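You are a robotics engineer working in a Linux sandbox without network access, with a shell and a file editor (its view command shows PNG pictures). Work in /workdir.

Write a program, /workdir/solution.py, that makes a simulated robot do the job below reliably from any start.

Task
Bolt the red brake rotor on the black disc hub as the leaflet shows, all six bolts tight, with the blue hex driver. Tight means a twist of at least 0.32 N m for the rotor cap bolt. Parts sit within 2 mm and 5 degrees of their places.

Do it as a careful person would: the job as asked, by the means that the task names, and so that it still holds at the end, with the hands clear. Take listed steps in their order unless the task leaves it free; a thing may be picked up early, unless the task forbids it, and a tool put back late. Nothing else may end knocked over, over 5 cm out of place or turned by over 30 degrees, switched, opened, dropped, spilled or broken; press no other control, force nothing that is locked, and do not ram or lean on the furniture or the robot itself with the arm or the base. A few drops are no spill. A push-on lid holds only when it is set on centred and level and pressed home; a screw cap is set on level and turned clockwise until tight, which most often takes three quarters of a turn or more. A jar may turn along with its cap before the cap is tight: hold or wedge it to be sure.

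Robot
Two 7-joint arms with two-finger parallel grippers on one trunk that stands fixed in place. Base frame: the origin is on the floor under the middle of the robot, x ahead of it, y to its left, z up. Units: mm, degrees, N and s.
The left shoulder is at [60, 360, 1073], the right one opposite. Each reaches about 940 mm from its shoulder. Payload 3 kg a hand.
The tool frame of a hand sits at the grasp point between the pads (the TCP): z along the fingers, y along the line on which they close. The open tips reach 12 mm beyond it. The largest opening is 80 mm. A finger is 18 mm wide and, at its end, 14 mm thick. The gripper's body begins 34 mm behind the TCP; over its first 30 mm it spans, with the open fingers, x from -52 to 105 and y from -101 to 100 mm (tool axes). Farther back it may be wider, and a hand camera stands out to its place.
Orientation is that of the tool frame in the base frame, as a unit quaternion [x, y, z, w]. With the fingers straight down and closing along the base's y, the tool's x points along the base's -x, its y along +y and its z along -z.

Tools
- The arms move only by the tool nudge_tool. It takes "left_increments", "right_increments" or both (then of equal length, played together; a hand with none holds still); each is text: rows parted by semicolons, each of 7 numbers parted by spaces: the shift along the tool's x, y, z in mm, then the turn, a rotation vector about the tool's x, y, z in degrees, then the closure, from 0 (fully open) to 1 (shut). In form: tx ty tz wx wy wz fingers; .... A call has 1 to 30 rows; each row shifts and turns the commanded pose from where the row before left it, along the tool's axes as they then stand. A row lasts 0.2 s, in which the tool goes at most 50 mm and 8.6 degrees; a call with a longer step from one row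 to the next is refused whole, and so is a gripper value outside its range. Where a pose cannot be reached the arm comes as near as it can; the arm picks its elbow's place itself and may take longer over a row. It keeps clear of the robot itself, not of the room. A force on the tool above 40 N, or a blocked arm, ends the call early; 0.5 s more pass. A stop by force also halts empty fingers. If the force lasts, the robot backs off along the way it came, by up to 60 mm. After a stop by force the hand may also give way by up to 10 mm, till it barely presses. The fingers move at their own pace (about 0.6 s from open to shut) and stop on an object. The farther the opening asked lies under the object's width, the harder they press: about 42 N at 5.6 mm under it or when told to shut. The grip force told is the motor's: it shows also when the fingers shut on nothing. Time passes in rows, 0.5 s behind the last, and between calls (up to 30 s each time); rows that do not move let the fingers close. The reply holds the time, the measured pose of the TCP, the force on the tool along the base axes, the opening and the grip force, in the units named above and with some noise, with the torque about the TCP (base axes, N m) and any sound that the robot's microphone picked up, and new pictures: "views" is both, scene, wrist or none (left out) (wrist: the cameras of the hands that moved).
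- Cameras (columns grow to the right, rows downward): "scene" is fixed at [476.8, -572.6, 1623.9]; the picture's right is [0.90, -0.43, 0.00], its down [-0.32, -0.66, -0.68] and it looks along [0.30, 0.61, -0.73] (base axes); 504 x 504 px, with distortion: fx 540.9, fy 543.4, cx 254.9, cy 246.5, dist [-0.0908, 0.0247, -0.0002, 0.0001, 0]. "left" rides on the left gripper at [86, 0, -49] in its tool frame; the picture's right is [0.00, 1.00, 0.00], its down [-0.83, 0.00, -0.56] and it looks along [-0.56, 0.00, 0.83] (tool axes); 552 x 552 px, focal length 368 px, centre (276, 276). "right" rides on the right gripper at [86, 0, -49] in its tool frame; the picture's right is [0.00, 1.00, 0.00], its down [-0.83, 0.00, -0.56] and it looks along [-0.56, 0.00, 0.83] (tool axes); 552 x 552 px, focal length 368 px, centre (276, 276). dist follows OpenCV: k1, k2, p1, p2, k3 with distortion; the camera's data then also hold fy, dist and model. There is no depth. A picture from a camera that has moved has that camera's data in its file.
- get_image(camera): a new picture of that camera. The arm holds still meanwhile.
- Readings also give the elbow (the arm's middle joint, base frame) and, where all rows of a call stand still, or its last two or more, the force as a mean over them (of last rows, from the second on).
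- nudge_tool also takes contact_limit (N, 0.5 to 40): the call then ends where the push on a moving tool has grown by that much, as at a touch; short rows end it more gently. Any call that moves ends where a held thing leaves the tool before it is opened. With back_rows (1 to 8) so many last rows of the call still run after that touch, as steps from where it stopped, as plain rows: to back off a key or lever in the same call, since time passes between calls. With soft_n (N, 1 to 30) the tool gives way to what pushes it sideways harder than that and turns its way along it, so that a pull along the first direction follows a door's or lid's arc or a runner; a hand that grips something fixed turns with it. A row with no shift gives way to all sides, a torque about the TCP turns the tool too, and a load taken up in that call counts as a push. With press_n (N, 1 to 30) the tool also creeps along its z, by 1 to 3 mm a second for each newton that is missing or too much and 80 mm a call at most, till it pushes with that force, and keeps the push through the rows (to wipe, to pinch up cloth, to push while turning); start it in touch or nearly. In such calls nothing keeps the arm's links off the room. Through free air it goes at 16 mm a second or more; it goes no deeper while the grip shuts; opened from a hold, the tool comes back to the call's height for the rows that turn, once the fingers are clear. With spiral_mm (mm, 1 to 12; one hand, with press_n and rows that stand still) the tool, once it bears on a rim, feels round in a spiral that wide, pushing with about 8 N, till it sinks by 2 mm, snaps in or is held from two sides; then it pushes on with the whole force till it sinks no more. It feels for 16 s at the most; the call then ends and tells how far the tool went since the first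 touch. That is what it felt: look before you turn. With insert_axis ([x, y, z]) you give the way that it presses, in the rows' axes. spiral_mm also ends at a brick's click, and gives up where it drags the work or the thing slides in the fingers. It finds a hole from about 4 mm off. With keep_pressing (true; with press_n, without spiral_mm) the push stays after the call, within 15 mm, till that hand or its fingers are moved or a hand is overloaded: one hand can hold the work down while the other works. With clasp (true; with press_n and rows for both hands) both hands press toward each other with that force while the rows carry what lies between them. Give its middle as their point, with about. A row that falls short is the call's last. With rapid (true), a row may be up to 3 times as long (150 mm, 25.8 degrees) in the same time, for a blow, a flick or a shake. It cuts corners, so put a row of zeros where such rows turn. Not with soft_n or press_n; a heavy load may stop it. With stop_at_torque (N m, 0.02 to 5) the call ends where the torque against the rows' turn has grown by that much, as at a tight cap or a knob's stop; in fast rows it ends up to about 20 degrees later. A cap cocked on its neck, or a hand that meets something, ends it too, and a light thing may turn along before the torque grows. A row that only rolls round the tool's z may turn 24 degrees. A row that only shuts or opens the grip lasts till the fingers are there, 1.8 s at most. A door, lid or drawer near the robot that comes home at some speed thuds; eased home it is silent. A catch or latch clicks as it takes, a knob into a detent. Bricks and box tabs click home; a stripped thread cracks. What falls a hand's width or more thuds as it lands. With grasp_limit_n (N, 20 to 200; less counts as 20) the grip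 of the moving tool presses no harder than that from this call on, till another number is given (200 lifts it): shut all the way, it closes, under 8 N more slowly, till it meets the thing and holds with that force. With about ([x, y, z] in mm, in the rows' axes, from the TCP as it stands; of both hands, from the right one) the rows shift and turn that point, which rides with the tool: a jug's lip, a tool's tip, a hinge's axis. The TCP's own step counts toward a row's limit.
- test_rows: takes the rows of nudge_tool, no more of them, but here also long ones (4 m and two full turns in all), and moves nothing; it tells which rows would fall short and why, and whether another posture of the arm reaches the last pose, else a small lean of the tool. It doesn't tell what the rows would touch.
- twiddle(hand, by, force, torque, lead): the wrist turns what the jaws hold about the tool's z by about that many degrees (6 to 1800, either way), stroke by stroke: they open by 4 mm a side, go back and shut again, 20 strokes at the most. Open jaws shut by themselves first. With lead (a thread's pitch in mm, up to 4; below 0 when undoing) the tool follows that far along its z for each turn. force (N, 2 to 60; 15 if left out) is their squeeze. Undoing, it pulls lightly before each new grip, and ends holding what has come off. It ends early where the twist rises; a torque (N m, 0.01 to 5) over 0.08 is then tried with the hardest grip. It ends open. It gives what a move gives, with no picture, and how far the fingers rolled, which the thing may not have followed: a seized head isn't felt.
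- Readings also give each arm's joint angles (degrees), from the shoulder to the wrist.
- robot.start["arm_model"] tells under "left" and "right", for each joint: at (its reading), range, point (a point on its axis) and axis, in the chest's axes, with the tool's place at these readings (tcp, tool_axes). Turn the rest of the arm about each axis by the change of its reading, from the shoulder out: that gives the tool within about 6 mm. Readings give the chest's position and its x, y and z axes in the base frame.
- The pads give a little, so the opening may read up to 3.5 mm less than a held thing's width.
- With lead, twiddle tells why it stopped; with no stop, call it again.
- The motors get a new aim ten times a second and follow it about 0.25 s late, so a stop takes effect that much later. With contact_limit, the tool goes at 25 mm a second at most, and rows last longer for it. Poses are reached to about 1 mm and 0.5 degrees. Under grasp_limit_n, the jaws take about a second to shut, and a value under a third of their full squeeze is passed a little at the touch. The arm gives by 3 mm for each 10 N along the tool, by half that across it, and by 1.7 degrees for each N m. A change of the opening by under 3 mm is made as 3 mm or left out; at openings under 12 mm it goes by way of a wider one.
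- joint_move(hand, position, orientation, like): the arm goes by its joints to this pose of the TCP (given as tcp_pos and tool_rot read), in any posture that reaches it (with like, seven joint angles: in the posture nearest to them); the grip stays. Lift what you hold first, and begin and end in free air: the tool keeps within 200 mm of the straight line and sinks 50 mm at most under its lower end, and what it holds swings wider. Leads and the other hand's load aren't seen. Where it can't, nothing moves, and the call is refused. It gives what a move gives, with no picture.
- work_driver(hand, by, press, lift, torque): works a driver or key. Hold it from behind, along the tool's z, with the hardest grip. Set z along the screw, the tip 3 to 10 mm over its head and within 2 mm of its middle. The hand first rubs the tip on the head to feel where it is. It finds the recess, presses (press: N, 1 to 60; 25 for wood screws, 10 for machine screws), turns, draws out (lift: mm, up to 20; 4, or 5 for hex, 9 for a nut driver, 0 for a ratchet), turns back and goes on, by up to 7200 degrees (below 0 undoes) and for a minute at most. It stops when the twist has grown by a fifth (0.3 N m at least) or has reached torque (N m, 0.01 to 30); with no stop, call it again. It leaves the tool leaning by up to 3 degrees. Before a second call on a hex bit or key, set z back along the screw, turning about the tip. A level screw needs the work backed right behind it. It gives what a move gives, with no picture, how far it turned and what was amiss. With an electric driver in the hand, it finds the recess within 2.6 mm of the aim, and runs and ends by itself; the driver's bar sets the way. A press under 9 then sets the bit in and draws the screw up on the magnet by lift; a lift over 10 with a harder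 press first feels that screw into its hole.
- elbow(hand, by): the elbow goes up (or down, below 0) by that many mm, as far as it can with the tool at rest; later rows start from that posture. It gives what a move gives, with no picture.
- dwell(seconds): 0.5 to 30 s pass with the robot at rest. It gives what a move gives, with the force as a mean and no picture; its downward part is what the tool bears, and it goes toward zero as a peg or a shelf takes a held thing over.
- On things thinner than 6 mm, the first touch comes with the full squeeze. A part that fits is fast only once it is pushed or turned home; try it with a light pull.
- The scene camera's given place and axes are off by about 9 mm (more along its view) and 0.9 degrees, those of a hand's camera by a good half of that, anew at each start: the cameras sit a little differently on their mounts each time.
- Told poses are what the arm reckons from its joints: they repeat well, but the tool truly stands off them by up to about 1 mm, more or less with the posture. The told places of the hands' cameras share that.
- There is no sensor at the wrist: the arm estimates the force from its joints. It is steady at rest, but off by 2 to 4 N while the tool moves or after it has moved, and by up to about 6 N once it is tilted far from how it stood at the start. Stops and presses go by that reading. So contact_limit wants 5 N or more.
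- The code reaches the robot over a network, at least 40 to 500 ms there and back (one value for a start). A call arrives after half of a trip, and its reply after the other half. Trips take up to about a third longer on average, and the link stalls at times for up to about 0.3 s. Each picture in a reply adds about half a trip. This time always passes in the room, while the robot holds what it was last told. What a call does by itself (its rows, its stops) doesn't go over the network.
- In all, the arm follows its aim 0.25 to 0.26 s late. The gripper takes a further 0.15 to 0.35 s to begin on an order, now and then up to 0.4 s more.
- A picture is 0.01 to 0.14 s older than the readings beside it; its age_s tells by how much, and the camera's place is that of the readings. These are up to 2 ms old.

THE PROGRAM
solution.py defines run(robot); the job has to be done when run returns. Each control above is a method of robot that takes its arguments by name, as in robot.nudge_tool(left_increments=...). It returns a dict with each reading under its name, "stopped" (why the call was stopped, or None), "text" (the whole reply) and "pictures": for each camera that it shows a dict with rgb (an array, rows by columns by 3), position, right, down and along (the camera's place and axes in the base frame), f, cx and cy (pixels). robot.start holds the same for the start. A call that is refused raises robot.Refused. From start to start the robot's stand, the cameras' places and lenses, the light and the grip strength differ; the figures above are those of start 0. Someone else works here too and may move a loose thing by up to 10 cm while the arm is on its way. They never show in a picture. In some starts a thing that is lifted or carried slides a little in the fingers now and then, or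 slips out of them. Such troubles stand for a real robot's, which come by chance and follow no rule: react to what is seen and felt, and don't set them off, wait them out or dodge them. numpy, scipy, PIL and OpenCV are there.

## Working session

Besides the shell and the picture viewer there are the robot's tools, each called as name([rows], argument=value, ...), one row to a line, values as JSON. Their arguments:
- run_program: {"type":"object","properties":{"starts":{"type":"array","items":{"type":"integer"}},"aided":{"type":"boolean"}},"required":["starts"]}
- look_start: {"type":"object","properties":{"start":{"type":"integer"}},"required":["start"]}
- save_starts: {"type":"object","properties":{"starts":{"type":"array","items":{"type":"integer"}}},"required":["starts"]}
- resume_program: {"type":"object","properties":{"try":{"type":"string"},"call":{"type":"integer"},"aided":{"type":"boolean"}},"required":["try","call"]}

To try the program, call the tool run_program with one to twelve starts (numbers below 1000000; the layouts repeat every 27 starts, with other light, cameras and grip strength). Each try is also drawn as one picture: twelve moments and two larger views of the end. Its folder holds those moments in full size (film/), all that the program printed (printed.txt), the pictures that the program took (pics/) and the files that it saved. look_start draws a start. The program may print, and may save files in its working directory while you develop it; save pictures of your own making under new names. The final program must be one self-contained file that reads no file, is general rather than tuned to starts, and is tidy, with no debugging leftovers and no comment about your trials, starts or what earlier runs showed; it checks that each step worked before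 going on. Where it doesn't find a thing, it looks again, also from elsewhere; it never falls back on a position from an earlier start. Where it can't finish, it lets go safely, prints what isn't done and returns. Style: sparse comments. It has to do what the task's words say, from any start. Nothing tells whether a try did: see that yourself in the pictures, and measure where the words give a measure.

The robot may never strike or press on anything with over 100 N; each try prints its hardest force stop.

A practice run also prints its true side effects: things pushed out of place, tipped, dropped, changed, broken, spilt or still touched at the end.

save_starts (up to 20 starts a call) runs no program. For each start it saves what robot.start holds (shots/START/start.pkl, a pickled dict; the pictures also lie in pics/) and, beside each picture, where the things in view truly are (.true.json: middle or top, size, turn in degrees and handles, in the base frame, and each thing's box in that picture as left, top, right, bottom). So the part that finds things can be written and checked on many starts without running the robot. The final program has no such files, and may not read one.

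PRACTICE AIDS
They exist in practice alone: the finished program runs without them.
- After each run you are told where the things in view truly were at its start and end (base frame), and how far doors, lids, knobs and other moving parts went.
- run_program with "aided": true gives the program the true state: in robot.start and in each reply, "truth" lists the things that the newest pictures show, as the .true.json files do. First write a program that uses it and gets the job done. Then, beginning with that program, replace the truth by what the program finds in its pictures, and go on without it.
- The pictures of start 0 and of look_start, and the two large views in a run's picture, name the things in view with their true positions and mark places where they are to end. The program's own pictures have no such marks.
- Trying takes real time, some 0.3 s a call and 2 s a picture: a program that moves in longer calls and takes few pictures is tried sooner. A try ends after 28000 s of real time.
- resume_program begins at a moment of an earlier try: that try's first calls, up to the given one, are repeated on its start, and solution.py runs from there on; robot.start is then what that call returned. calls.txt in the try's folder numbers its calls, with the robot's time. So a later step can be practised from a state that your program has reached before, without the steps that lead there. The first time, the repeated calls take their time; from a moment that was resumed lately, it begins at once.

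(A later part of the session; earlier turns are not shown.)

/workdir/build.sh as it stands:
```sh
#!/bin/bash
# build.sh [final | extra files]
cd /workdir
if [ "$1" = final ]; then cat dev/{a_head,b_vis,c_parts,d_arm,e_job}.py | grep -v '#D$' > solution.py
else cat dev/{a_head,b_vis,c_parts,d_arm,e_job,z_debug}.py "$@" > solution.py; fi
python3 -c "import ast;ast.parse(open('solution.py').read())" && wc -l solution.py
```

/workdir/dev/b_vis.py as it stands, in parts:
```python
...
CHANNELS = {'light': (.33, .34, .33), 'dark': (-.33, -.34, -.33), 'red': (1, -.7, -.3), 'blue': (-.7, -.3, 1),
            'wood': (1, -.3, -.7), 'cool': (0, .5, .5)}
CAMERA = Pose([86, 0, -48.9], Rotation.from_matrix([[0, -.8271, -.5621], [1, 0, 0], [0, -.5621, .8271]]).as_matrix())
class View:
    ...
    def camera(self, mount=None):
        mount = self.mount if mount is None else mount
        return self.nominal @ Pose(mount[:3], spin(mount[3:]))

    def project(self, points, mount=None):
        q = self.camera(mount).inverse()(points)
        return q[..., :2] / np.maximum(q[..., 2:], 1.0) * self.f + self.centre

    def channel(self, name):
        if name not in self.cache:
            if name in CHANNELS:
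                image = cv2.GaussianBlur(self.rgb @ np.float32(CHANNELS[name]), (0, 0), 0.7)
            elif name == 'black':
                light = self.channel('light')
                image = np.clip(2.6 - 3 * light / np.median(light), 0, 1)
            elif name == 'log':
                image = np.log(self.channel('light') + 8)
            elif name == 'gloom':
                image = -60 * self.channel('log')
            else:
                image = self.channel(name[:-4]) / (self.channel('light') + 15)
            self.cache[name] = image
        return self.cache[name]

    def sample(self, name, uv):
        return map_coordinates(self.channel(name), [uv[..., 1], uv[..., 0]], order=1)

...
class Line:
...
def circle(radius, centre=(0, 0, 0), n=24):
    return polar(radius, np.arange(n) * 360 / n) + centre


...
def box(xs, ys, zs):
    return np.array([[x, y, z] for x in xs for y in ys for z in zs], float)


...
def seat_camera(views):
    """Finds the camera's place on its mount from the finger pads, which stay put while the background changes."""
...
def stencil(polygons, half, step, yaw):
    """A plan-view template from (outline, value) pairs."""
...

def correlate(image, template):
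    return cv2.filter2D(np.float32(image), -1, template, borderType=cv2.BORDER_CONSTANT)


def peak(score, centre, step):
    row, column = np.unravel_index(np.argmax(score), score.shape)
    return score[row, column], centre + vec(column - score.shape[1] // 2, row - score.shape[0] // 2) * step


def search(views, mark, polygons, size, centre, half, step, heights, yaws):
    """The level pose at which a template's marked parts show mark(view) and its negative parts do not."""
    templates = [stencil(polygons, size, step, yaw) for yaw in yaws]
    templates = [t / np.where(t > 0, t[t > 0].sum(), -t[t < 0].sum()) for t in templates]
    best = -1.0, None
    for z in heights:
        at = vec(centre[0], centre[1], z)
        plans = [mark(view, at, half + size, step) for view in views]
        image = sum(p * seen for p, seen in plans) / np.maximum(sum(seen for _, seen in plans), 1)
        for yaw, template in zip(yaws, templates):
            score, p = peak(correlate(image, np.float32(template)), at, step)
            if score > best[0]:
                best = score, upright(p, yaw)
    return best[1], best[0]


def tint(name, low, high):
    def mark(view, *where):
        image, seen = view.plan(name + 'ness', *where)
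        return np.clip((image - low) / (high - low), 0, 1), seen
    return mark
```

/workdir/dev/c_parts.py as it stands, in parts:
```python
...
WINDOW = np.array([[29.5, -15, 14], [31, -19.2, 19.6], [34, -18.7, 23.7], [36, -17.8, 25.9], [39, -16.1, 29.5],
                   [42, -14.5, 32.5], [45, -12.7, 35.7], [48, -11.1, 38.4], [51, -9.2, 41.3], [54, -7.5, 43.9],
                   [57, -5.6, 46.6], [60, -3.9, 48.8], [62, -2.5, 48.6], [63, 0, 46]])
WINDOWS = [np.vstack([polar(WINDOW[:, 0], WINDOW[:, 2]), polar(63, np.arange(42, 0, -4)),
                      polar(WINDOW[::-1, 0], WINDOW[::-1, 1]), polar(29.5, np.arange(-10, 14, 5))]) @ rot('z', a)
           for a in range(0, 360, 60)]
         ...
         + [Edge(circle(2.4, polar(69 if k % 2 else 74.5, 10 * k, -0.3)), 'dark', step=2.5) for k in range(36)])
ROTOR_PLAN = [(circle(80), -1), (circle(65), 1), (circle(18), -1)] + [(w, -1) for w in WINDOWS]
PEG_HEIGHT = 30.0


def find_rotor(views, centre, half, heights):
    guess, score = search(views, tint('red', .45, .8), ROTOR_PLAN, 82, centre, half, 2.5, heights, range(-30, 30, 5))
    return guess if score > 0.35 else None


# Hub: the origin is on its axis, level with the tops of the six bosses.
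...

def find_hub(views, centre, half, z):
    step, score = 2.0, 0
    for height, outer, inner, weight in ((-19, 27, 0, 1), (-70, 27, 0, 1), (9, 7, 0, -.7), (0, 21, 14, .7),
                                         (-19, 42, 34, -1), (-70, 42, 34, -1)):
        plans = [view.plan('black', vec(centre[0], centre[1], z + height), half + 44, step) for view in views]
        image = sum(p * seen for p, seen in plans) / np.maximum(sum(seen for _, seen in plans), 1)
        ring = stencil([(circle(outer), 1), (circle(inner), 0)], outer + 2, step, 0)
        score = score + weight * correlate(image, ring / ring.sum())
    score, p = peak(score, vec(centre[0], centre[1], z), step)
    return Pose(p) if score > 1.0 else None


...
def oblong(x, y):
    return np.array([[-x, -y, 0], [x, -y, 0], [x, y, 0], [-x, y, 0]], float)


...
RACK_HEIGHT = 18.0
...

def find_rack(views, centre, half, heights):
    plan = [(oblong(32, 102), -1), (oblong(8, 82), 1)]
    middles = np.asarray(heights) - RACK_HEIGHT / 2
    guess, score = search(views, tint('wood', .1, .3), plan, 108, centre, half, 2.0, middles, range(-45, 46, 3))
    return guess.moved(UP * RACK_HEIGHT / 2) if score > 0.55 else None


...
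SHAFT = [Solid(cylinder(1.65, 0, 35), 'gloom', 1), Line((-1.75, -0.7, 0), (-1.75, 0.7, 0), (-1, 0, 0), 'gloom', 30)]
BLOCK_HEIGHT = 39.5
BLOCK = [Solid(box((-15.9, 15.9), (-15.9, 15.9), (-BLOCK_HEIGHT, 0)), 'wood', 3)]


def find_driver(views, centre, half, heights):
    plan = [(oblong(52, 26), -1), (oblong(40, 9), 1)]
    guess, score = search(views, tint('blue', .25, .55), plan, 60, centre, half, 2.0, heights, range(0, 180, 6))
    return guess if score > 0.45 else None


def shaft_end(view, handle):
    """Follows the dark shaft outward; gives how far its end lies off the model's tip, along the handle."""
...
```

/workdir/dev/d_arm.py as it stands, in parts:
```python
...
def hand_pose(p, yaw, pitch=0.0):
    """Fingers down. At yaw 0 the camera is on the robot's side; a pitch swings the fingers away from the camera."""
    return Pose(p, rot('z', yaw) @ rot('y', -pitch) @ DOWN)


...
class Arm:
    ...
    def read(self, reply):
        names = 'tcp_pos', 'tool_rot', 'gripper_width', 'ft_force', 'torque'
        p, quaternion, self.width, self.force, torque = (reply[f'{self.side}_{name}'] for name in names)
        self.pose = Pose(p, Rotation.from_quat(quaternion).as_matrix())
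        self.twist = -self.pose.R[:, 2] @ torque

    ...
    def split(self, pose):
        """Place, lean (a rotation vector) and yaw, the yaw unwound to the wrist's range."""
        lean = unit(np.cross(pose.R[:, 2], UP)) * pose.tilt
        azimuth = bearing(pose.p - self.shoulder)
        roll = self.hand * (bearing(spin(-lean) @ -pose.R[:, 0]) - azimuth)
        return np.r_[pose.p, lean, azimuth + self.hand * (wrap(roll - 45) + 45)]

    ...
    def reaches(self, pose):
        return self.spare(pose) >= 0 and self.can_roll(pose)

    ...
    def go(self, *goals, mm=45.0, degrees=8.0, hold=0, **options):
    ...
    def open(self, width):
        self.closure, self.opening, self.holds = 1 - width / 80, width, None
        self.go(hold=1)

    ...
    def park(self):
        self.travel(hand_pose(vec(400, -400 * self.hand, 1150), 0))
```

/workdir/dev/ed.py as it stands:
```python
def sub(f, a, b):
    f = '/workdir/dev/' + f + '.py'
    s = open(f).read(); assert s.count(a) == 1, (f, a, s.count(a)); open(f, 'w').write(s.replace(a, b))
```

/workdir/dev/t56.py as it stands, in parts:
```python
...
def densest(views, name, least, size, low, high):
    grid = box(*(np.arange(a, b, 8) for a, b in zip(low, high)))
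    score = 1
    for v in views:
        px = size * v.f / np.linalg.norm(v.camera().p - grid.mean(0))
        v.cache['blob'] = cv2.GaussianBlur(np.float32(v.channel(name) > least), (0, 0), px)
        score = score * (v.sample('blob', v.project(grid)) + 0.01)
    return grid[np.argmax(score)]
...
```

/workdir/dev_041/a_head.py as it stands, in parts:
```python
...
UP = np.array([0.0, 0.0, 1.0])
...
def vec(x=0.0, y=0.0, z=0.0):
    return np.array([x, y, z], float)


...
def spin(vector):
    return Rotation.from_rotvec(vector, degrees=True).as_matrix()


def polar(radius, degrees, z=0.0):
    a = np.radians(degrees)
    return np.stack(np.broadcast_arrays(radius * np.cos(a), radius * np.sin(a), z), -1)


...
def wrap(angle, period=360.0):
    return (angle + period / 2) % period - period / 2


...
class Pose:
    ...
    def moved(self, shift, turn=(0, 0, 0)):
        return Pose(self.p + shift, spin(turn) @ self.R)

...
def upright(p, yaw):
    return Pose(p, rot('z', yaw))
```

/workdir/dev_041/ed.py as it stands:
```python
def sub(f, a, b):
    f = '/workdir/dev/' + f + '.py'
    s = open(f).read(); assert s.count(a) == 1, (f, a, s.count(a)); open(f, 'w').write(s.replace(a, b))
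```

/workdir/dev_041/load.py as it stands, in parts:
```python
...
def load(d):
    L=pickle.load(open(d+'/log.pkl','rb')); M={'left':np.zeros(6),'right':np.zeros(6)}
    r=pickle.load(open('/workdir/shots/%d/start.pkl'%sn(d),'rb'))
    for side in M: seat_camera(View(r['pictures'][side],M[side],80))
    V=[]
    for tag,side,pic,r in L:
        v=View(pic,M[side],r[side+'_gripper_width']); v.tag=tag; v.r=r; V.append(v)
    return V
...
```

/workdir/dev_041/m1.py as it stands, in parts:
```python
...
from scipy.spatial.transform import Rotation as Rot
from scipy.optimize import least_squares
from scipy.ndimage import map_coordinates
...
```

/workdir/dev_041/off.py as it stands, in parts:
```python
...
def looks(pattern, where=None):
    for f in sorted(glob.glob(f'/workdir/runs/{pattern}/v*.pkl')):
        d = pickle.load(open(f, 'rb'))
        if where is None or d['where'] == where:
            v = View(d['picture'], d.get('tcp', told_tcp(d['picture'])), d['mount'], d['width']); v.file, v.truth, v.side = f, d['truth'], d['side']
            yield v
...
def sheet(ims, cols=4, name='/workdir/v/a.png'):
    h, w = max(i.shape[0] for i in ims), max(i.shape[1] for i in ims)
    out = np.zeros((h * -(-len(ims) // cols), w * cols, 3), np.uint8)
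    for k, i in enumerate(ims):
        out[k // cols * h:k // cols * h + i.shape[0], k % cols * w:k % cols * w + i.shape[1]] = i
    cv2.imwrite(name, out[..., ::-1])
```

```bash
cd /workdir && cp -r dev dev_047 && cat > /tmp/e.py <<'E'
exec(open('/workdir/dev/ed.py').read())
sub('a_head', 'from scipy.optimize import least_squares', 'from scipy.optimize import differential_evolution, least_squares')
s = open('dev/b_vis.py').read()
i = s.index('def search(views')
s = s[:i] + '''def densest(views, mark, size, centre, half):
    """The point of a box round which all the pictures show most of a mark: a channel and its least value."""
    grid = centre + box(*(np.arange(-h, h + 1, 8) for h in half))
    score = 1.0
    for view in views:
        blur = size * view.f / np.linalg.norm(view.camera().p - centre)
        view.cache['density'] = cv2.GaussianBlur(np.float32(view.channel(mark[0]) > mark[1]), (0, 0), blur)
        score = score * (view.sample('density', view.project(grid)) + 0.01)
    return grid[np.argmax(score)] if score.max() > 0.05 ** len(views) else None


def hunt(views, sketch, centre, half, tilt, yaw):
    """The pose, however tilted, that lays a sketch's points on their marks, or beside them where it says so."""
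    maps = []
    for view in views:
        for points, (channel, least), on in sketch:
            marked = view.channel(channel) > least
            image = np.sqrt(cv2.distanceTransform(np.uint8(~marked), cv2.DIST_L2, 3)) if on else 3 * marked
            maps.append((view, points, np.float32(np.where(view.channel('free'), image, 1))))

    def turns(x):
        return spin(x[:, 3:] * [1, 1, 0]) @ spin(x[:, 3:] * [0, 0, 1])

    def cost(x):
        R, total = turns(x.T).transpose(0, 2, 1), 0
        for view, points, image in maps:
            uv = np.float32(view.project(points @ R + x.T[:, None, :3] + centre))
            total += cv2.remap(image, uv[..., 0], uv[..., 1], cv2.INTER_LINEAR, borderValue=3).mean(1)
        return total

    bounds = [(-b, b) for b in (half, half, half, tilt, tilt, yaw)]
    x = min((differential_evolution(cost, bounds, maxiter=80, popsize=60, tol=0, recombination=0.9, seed=seed, polish=False,
                                    updating='deferred', vectorized=True) for seed in range(2)), key=lambda r: r.fun).x
    return Pose(centre + x[:3], turns(x[None])[0])
'''
open('dev/b_vis.py', 'w').write(s)
sub('b_vis', '''def correlate(image, template):
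    return cv2.filter2D(np.float32(image), -1, template, borderType=cv2.BORDER_CONSTANT)
''', '''def correlate(image, template):
    return cv2.filter2D(np.float32(image), -1, np.float32(template), borderType=cv2.BORDER_CONSTANT)
''')
sub('c_parts', '''ROTOR_PLAN = [(circle(80), -1), (circle(65), 1), (circle(18), -1)] + [(w, -1) for w in WINDOWS]
PEG_HEIGHT = 30.0


def find_rotor(views, centre, half, heights):
    guess, score = search(views, tint('red', .45, .8), ROTOR_PLAN, 82, centre, half, 2.5, heights, range(-30, 30, 5))
    return guess if score > 0.35 else None

''', '''SPOKES, PANES = (np.vstack([polar(rows[:, 0], rows[:, 1:].mean(1) + a) for a in range(first, 360, 60)])
                 for rows, first in ((WINDOW[1:-2:2], 30), (WINDOW[3:-3:2], 0)))
RED = 'redness', 0.6
ROTOR_SKETCH = [(np.vstack([SPOKES, circle(25, n=12), circle(64, n=18)]), RED, True),
                (np.vstack([PANES, circle(8, n=6), circle(72, n=18)]), RED, False)]
PEG_HEIGHT = 30.0
''')
sub('c_parts', '''def find_hub(views, centre, half, z):
    step, score = 2.0, 0
''', '''def find_hub(view, centre, half, z):
    step, score = 2.0, 0
''')
sub('c_parts', '''        plans = [view.plan('black', vec(centre[0], centre[1], z + height), half + 44, step) for view in views]
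        image = sum(p * seen for p, seen in plans) / np.maximum(sum(seen for _, seen in plans), 1)
''', '''        image = np.multiply(*view.plan('black', vec(centre[0], centre[1], z + height), half + 44, step))
''')
sub('c_parts', '''def find_rack(views, centre, half, heights):
    plan = [(oblong(32, 102), -1), (oblong(8, 82), 1)]
    middles = np.asarray(heights) - RACK_HEIGHT / 2
    guess, score = search(views, tint('wood', .1, .3), plan, 108, centre, half, 2.0, middles, range(-45, 46, 3))
    return guess.moved(UP * RACK_HEIGHT / 2) if score > 0.55 else None
''', '''def find_rack(view, centre, half, board):
    middle, step, found = vec(centre[0], centre[1], board + RACK_HEIGHT / 2), 2.0, []
    image, covered = view.plan('woodness', middle, half + 108, step)
    wood = np.clip(5 * image - 0.5, 0, 1) * covered
    for yaw in range(-45, 46, 3):
        t = stencil([(oblong(32, 102), -1), (oblong(8, 82), 1)], 108, step, yaw)
        found.append((*peak(correlate(wood, t / np.where(t > 0, t[t > 0].sum(), -t[t < 0].sum())), middle, step), yaw))
    score, p, yaw = max(found, key=lambda f: f[0])
    return upright(p + UP * RACK_HEIGHT / 2, yaw) if score > 0.55 else None
''')
sub('c_parts', '''def find_driver(views, centre, half, heights):
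    plan = [(oblong(52, 26), -1), (oblong(40, 9), 1)]
    guess, score = search(views, tint('blue', .25, .55), plan, 60, centre, half, 2.0, heights, range(0, 180, 6))
    return guess if score > 0.45 else None


''', '')
sub('c_parts', '''BLOCK_HEIGHT = 39.5
''', '''BLUE = 'blueness', 0.45
DRIVER_SKETCH = [(np.vstack([box((-36, -18, 0, 18, 36), (-6, 6), (-7, 7)), box([0], [0], np.arange(-30, -10, 2))]), BLUE, True),
                 (box([0], [0], np.arange(-70, -38, 4)), ('black', 0.3), True)]
BLOCK_HEIGHT = 39.5
''')
E
python3 /tmp/e.py; cat > dev/t57.py <<'E'
exec(open('/workdir/dev/off.py').read())
import itertools, time
# first survey: far look -> densest; close looks -> hunt
for d in sorted(glob.glob('runs/04[67]_start*')):
    vs = list(itertools.islice(looks(d[5:]), 11))
    T = {t['name']: t for v in vs for t in v.truth}
    r, dr = T['red brake rotor'], T['blue hex driver']
    far = densest(vs[:1], RED, 30, vec(720, 180, 850), (220, 240, 16))
    for v in vs[:4]: v.mount = vs[1].mount
    seat_camera(vs[1:4])
    c = densest(vs[1:4], RED, 30, far, (64, 64, 64))
    p = hunt(vs[1:4], ROTOR_SKETCH, c, 30, 80, 40)
    h = np.array(dr['centre']) + UP * 52.6
    fd = densest(vs[8:9], BLUE, 15, vec(h[0] - 20, h[1] + 20, 880), (200, 200, 0))
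    c = densest(vs[9:11], BLUE, 15, fd, (64, 64, 72))
    t0 = time.time()
    q = hunt(vs[9:11], DRIVER_SKETCH, c, 25, 120, 100)
    print(d[5:], far - r['centre'], p.p - r['centre'], '%.1f' % p.tilt, '|', fd - h, c - h, q.p - h, '%.1f %.1f' % (q.tilt, q.R[2,2]), '%.1fs' % (time.time() - t0))
E
python3 dev/t57.py
```

```text
046_start160 [-14.   0.  12.] [-0.27 -0.49 -1.72] 0.3 | [ 36.   -4.  -43.6] [  4.   -4.  -11.6] [  3.52  15.14 -24.4 ] 53.9 -0.6 0.8s
046_start161 [-20.   6.  12.] [ 0.02  0.02 -3.68] 0.5 | [ 36.   -4.  -43.6] [  4.   -4.  -11.6] [  3.35  10.04 -11.83] 40.5 -0.8 0.9s
046_start162 [-4.  4.  4.] [ 0.29 -0.2  -0.13] 0.6 | [ 36.    4.  -43.6] [  4.   -4.  -11.6] [  3.5   16.74 -19.71] 51.3 -0.6 0.9s
046_start163 [-8.  6. 20.] [ 0.13  1.16 -1.02] 0.7 | [ 36.   -4.  -43.6] [  4.   -4.  -11.6] [ 2.55  8.08 -8.66] 81.2 -0.2 0.9s
046_start164 [-26.   6.  28.] [-1.02  0.13 -2.98] 0.6 | [ 36.   -4.  -43.6] [  4.   -4.  -11.6] [ 1.86 -2.5  -6.91] 64.2 -0.4 0.8s
046_start165 [-10.   0.  12.] [ 0.19  0.4  -0.24] 0.5 | [ 36.   -4.  -43.6] [  4.   -4.  -11.6] [  4.1   13.82 -21.4 ] 54.9 -0.6 0.9s
046_start166 [ 2.  0. -4.] [0.68 0.29 0.08] 0.9 | [ 36.   -4.  -43.6] [  4.   -4.  -11.6] [ 4.67 -5.39 -9.62] 56.5 -0.6 0.8s
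046_start167 [-12.  -2.  12.] [ 0.16 -0.26 -0.26] 0.2 | [ 36.   -4.  -43.6] [  4.   -4.  -11.6] [  4.93  20.5  -14.57] 52.8 -0.6 0.8s
046_start168 [-4.  4. -4.] [-0.14 -0.7  -0.14] 0.5 | [ 36.    4.  -43.6] [ -4.  -12.    4.4] [  3.88  10.83 -12.69] 49.7 -0.6 0.8s
046_start169 [-160.  -50.   28.] [-151.48   -9.47  -17.69] 81.1 | [ 36.    4.  -43.6] [  4.   -4.  -11.6] [ 1.03 -8.91 -1.94] 33.0 0.8 0.9s
046_start170 [-10.  -2.  12.] [-0.75 -0.17 -0.59] 0.6 | [ 36.   -4.  -43.6] [  4.   -4.  -11.6] [  3.64   2.47 -11.78] 73.1 -0.3 0.8s
046_start171 [ 6. -8. -4.] [ 0.14 -0.58 -0.45] 0.6 | [ 36.   -4.  -43.6] [  4.   -4.  -11.6] [  3.76  14.6  -19.42] 55.7 -0.6 0.9s
047_start160 [-22.   0.  20.] [-0.26 -0.39 -1.46] 0.5 | [ 36.   -4.  -43.6] [  4.   -4.  -11.6] [  5.29  -8.69 -13.09] 55.1 -0.6 0.9s
047_start171 [ 6. -8. -4.] [ 0.43 -0.3  -0.79] 0.6 | [ 36.   -4.  -43.6] [  4.   -4.  -11.6] [  2.    11.65 -15.75] 69.2 -0.4 0.8s
```

```bash
cd /workdir && cat > dev/t58.py <<'E'
exec(open('/workdir/dev/off.py').read())
import itertools
ims=[]
def masks(v):
    im = v.rgb.astype(np.uint8).copy()
    m = np.dstack([v.channel('redness') > .6, v.channel('black') > .3, v.channel('blueness') > .45]).astype(np.uint8) * 255
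    return im, m
a = list(itertools.islice(looks('046_start169'), 11))
b = list(itertools.islice(looks('046_start160'), 11))
pairs = [masks(v) for v in (a[0], a[9], b[10])]
for v, (im, m) in zip((a[9], b[10]), pairs[1:]):
    h = np.array([t for t in v.truth if 'blue hex' in t['name']][0]['centre']) + UP * 52.6
    for pts, _, _ in DRIVER_SKETCH:
        for uv in v.project(upright(h, 90)(pts)): cv2.circle(im, tuple(uv.astype(int)), 1, (0,255,0), -1)
sheet([p[0] for p in pairs] + [p[1] for p in pairs], 3)
E
python3 dev/t58.py
```

```text
(no output)
```

View /workdir/v/a.png

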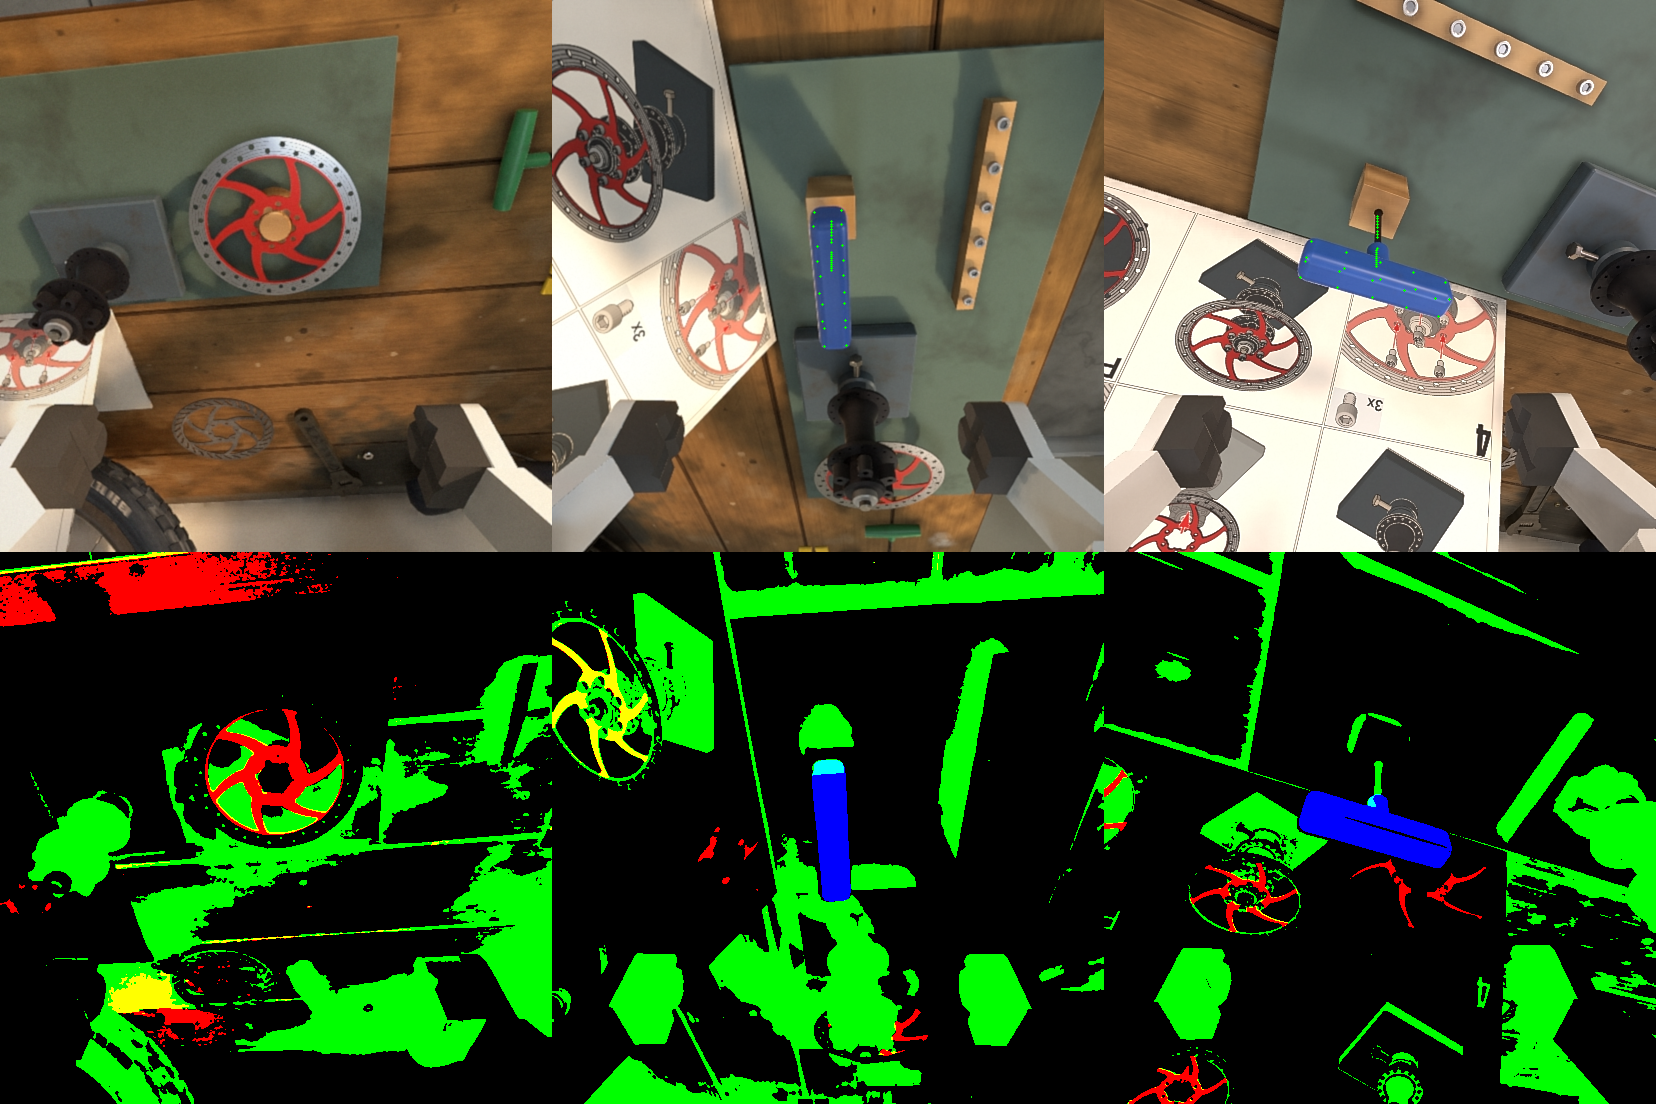

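```bash
cd /workdir && cat > /tmp/e.py <<'E'
exec(open('/workdir/dev/ed.py').read())
sub('b_vis', "'wood': (1, -.3, -.7), 'cool': (0, .5, .5)}", "'wood': (1, -.3, -.7), 'cool': (0, .5, .5), 'crimson': (1, -1.5, .5)}")
sub('b_vis', '''            elif name == 'gloom':
''', '''            elif name == 'streak':
                image = cv2.morphologyEx(self.channel('log'), cv2.MORPH_BLACKHAT, np.ones((13, 13)))
            elif name == 'gloom':
''')
sub('c_parts', "RED = 'redness', 0.6", "RED = 'crimsonness', 0.65")
sub('c_parts', '''(np.vstack([box((-36, -18, 0, 18, 36), (-6, 6), (-7, 7)), box([0], [0], np.arange(-30, -10, 2))]), BLUE, True),
                 (box([0], [0], np.arange(-70, -38, 4)), ('black', 0.3), True)]''', '''(box((-36, -18, 0, 18, 36), (-6, 6), (-7, 7)), BLUE, True), (box([0], [0], range(-28, -12, 3)), BLUE, True),
                 (box([0], [0], range(-110, -36, 4)), ('streak', 0.4), True)]''')
E
python3 /tmp/e.py; cat > dev/t57.py <<'E'
exec(open('/workdir/dev/off.py').read())
import itertools, time
done=set(); R=[]
for d in sorted(glob.glob('runs/0[34]*_start*'), reverse=True):
    n = d.split('start')[1]
    if n in done: continue
    vs = list(itertools.islice(looks(d[5:]), 11))
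    if len(vs) < 11 or [v.side[0] for v in vs] != list('llllrrrrrrr'): continue
    T = {t['name']: t for v in vs for t in v.truth}
    if 'blue hex driver' not in T: continue
    done.add(n)
    r, dr = T['red brake rotor'], T['blue hex driver']
    far = densest(vs[:1], RED, 30, vec(720, 180, 850), (220, 240, 16))
    for v in vs[:4]: v.mount = vs[1].mount
    seat_camera(vs[1:4])
    c = densest(vs[1:4], RED, 30, far, (64, 64, 64))
    p = hunt(vs[1:4], ROTOR_SKETCH, c, 30, 80, 40)
    h = np.array(dr['centre']) + UP * 52.6
    c = densest(vs[9:11], BLUE, 15, h + 20, (64, 64, 72))
    q = hunt(vs[9:11], DRIVER_SKETCH[:1], c, 25, 0, 100)
    v = vs[2]; on = v.sample('crimsonness', v.project(p(SPOKES))); wood = np.percentile(v.channel('crimsonness'), 85)
    R.append([np.linalg.norm(x) for x in (far - r['centre'], p.p - r['centre'], p.tilt, q.p - h, wrap(q.yaw - 90, 180), np.percentile(on, 20), wood)] + [int(n)])
R = np.array(R); print(len(R), R.mean(0), '\n', R.max(0), '\n', R.min(0)); print(R[(R[:, 1] > 5) | (R[:, 3] > 4)])
E
python3 dev/t57.py
```

```text
54 [ 14.39   1.6    0.44   2.34   0.41   1.11   0.12 140.96] 
 [ 41.81   3.46   0.81   4.97   1.5    1.32   0.23 171.  ] 
 [  4.47   0.42   0.09   0.72   0.03   0.86   0.04 104.  ]
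[[ 10.77   0.76   0.65   4.82   0.18   1.07   0.1  171.  ]
 [ 15.75   1.06   0.54   4.29   1.05   0.9    0.07 170.  ]
 [ 17.09   0.42   0.22   4.48   0.97   0.95   0.11 167.  ]
 [  6.     1.78   0.51   4.97   1.04   1.07   0.06 151.  ]
 [  4.47   0.91   0.37   4.26   0.65   1.13   0.11 127.  ]
 [  6.     1.55   0.64   4.85   0.44   1.21   0.14 124.  ]]
```

```bash
cd /workdir && cat > /tmp/probe.py <<'E'
def probe(robot):
    arm = Arm(robot, 'right')
    arm.park()
    shown = 0
    for p, pitch in ((vec(590, -170, 837), -62), (vec(740, -220, 837), -62), (vec(700, -170, 900), -75), (vec(850, -220, 900), -75)):
        out = []
        for yaw in range(-180, 180, 20):
            goal = hand_pose(p, yaw, pitch)
            rows = []
            arm.send = lambda r, **o: rows.extend(r)
            aim = arm.aim
            arm.go(goal.moved(UP * 150), goal, mm=100, degrees=15)
            arm.aim = aim
            r = robot.test_rows(right_increments='; '.join(' '.join(f'{v:.4f}' for v in (*row, 0)) for row in rows))
            if yaw in (-180, -80, 0) and shown < 3:
                shown += 1; print(r.keys(), r['text'])
            out.append('%d:%s%s' % (yaw, 'ok' if 'short' not in r['text'] or 'no row' in r['text'].lower() else '--', '+' if arm.reaches(goal) else ''))
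        print(p, *out)
_run = probe
E
./build.sh /tmp/probe.py
```

```text
1354 solution.py
```

run_program(starts=[160], aided=true)

```text
start 160: the program ran to its end; ended at 17 s after 73 calls; force stops 0; side effects: none; picture: runs/048_start160/film.png
truly, at the start (base frame, mm): red brake rotor middle [810.0, 140.0, 838.0], turned -70.0 degrees; rotor cap bolt middle [740.0, -130.0, 825.0], turned -90.0 degrees; rotor cap bolt middle [740.0, -158.0, 825.0], turned -90.0 degrees; rotor cap bolt middle [740.0, -186.0, 825.0], turned -90.0 degrees; rotor cap bolt middle [740.0, -214.0, 825.0], turned -90.0 degrees; rotor cap bolt middle [740.0, -242.0, 825.0], turned -90.0 degrees; rotor cap bolt middle [740.0, -270.0, 825.0], turned -90.0 degrees; blue hex driver middle [850.0, -220.0, 871.0], turned -90.0 degrees; rotor job board middle [790.0, -30.0, 824.0], turned -90.0 degrees
truly, at the end (base frame, mm): red brake rotor middle [810.0, 140.0, 838.0], turned -70.0 degrees; rotor cap bolt middle [740.0, -130.0, 825.0], turned -90.0 degrees; rotor cap bolt middle [740.0, -158.0, 825.0], turned -90.0 degrees; rotor cap bolt middle [740.0, -186.0, 825.0], turned -90.0 degrees; rotor cap bolt middle [740.0, -214.0, 825.0], turned -90.0 degrees; rotor cap bolt middle [740.0, -242.0, 825.0], turned -90.0 degrees; rotor cap bolt middle [740.0, -270.0, 825.0], turned -90.0 degrees; rotor job board middle [790.0, -30.0, 824.0], turned -90.0 degrees
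dict_keys(['stopped', 'text', 'every row is in reach', 'truth', 'pictures']) every row is in reach
dict_keys(['stopped', 'text', 'every row is in reach', 'truth', 'pictures']) every row is in reach
dict_keys(['stopped', 'text', 'every row is in reach', 'truth', 'pictures']) every row is in reach
[ 590. -170.  837.] -180:ok+ -160:--+ -140:ok -120:ok -100:ok -80:ok+ -60:ok+ -40:ok+ -20:ok+ 0:ok+ 20:ok+ 40:ok+ 60:ok+ 80:--+ 100:--+ 120:ok+ 140:ok+ 160:ok+
[ 740. -220.  837.] -180:ok+ -160:ok+ -140:ok -120:ok -100:ok+ -80:ok+ -60:ok+ -40:-- -20:-- 0:-- 20:-- 40:-- 60:-- 80:ok 100:ok+ 120:ok+ 140:ok+ 160:ok+
[ 700. -170.  900.] -180:ok+ -160:--+ -140:ok -120:-- -100:ok -80:ok+ -60:ok+ -40:-- -20:-- 0:-- 20:-- 40:-- 60:-- 80:-- 100:ok+ 120:--+ 140:ok+ 160:ok+
[ 850. -220.  900.] -180:ok+ -160:--+ -140:ok -120:ok -100:ok+ -80:-- -60:-- -40:-- -20:-- 0:-- 20:-- 40:-- 60:-- 80:-- 100:-- 120:ok+ 140:ok+ 160:ok+
```

```bash
cd /workdir && python3 - <<'E'
import json,glob
seen=set()
for f in sorted(glob.glob('shots/16[0-5]/pics/*.true.json')):
    d=json.load(open(f))
    d = d if isinstance(d,list) else d.get('things', d)
    for t in d:
        if '163' in f and t['name'] not in seen and 'bolt' not in t['name']:
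            seen.add(t['name']); print({k:v for k,v in t.items() if k not in ('box',)})
E
```

```text
{'name': 'red brake rotor', 'centre': [660.0, 190.0, 838.0], 'size': [160.0, 160.0, 2.0], 'yaw': -70.0, 'tilt': 0, 'foot_top_z': [837.0, 839.0]}
{'name': 'blue hex driver', 'centre': [700.0, -170.0, 871.0], 'size': [78.0, 17.0, 124.0], 'yaw': -90.0, 'tilt': 0, 'foot_top_z': [809.0, 933.0]}
{'name': 'black disc hub', 'centre': [685.0, 20.0, 877.0], 'size': [124.0, 114.0, 136.0], 'yaw': -90.0, 'tilt': 0, 'foot_top_z': [809.0, 945.0]}
{'name': 'rotor job board', 'centre': [640.0, 20.0, 824.0], 'size': [560.0, 240.0, 49.0], 'yaw': -90.0, 'tilt': 0, 'foot_top_z': [800.0, 849.0]}
{'name': 'rotor leaflet', 'centre': [860.0, -230.0, 933.0], 'size': [420.0, 193.0, 265.0], 'yaw': -90.0, 'tilt': 0, 'foot_top_z': [800.0, 1065.0]}
{'name': 'green star driver', 'centre': [630.0, 479.0, 806.0], 'size': [144.0, 90.0, 18.0], 'yaw': -90.0, 'tilt': 3, 'foot_top_z': [793.0, 818.0]}
```

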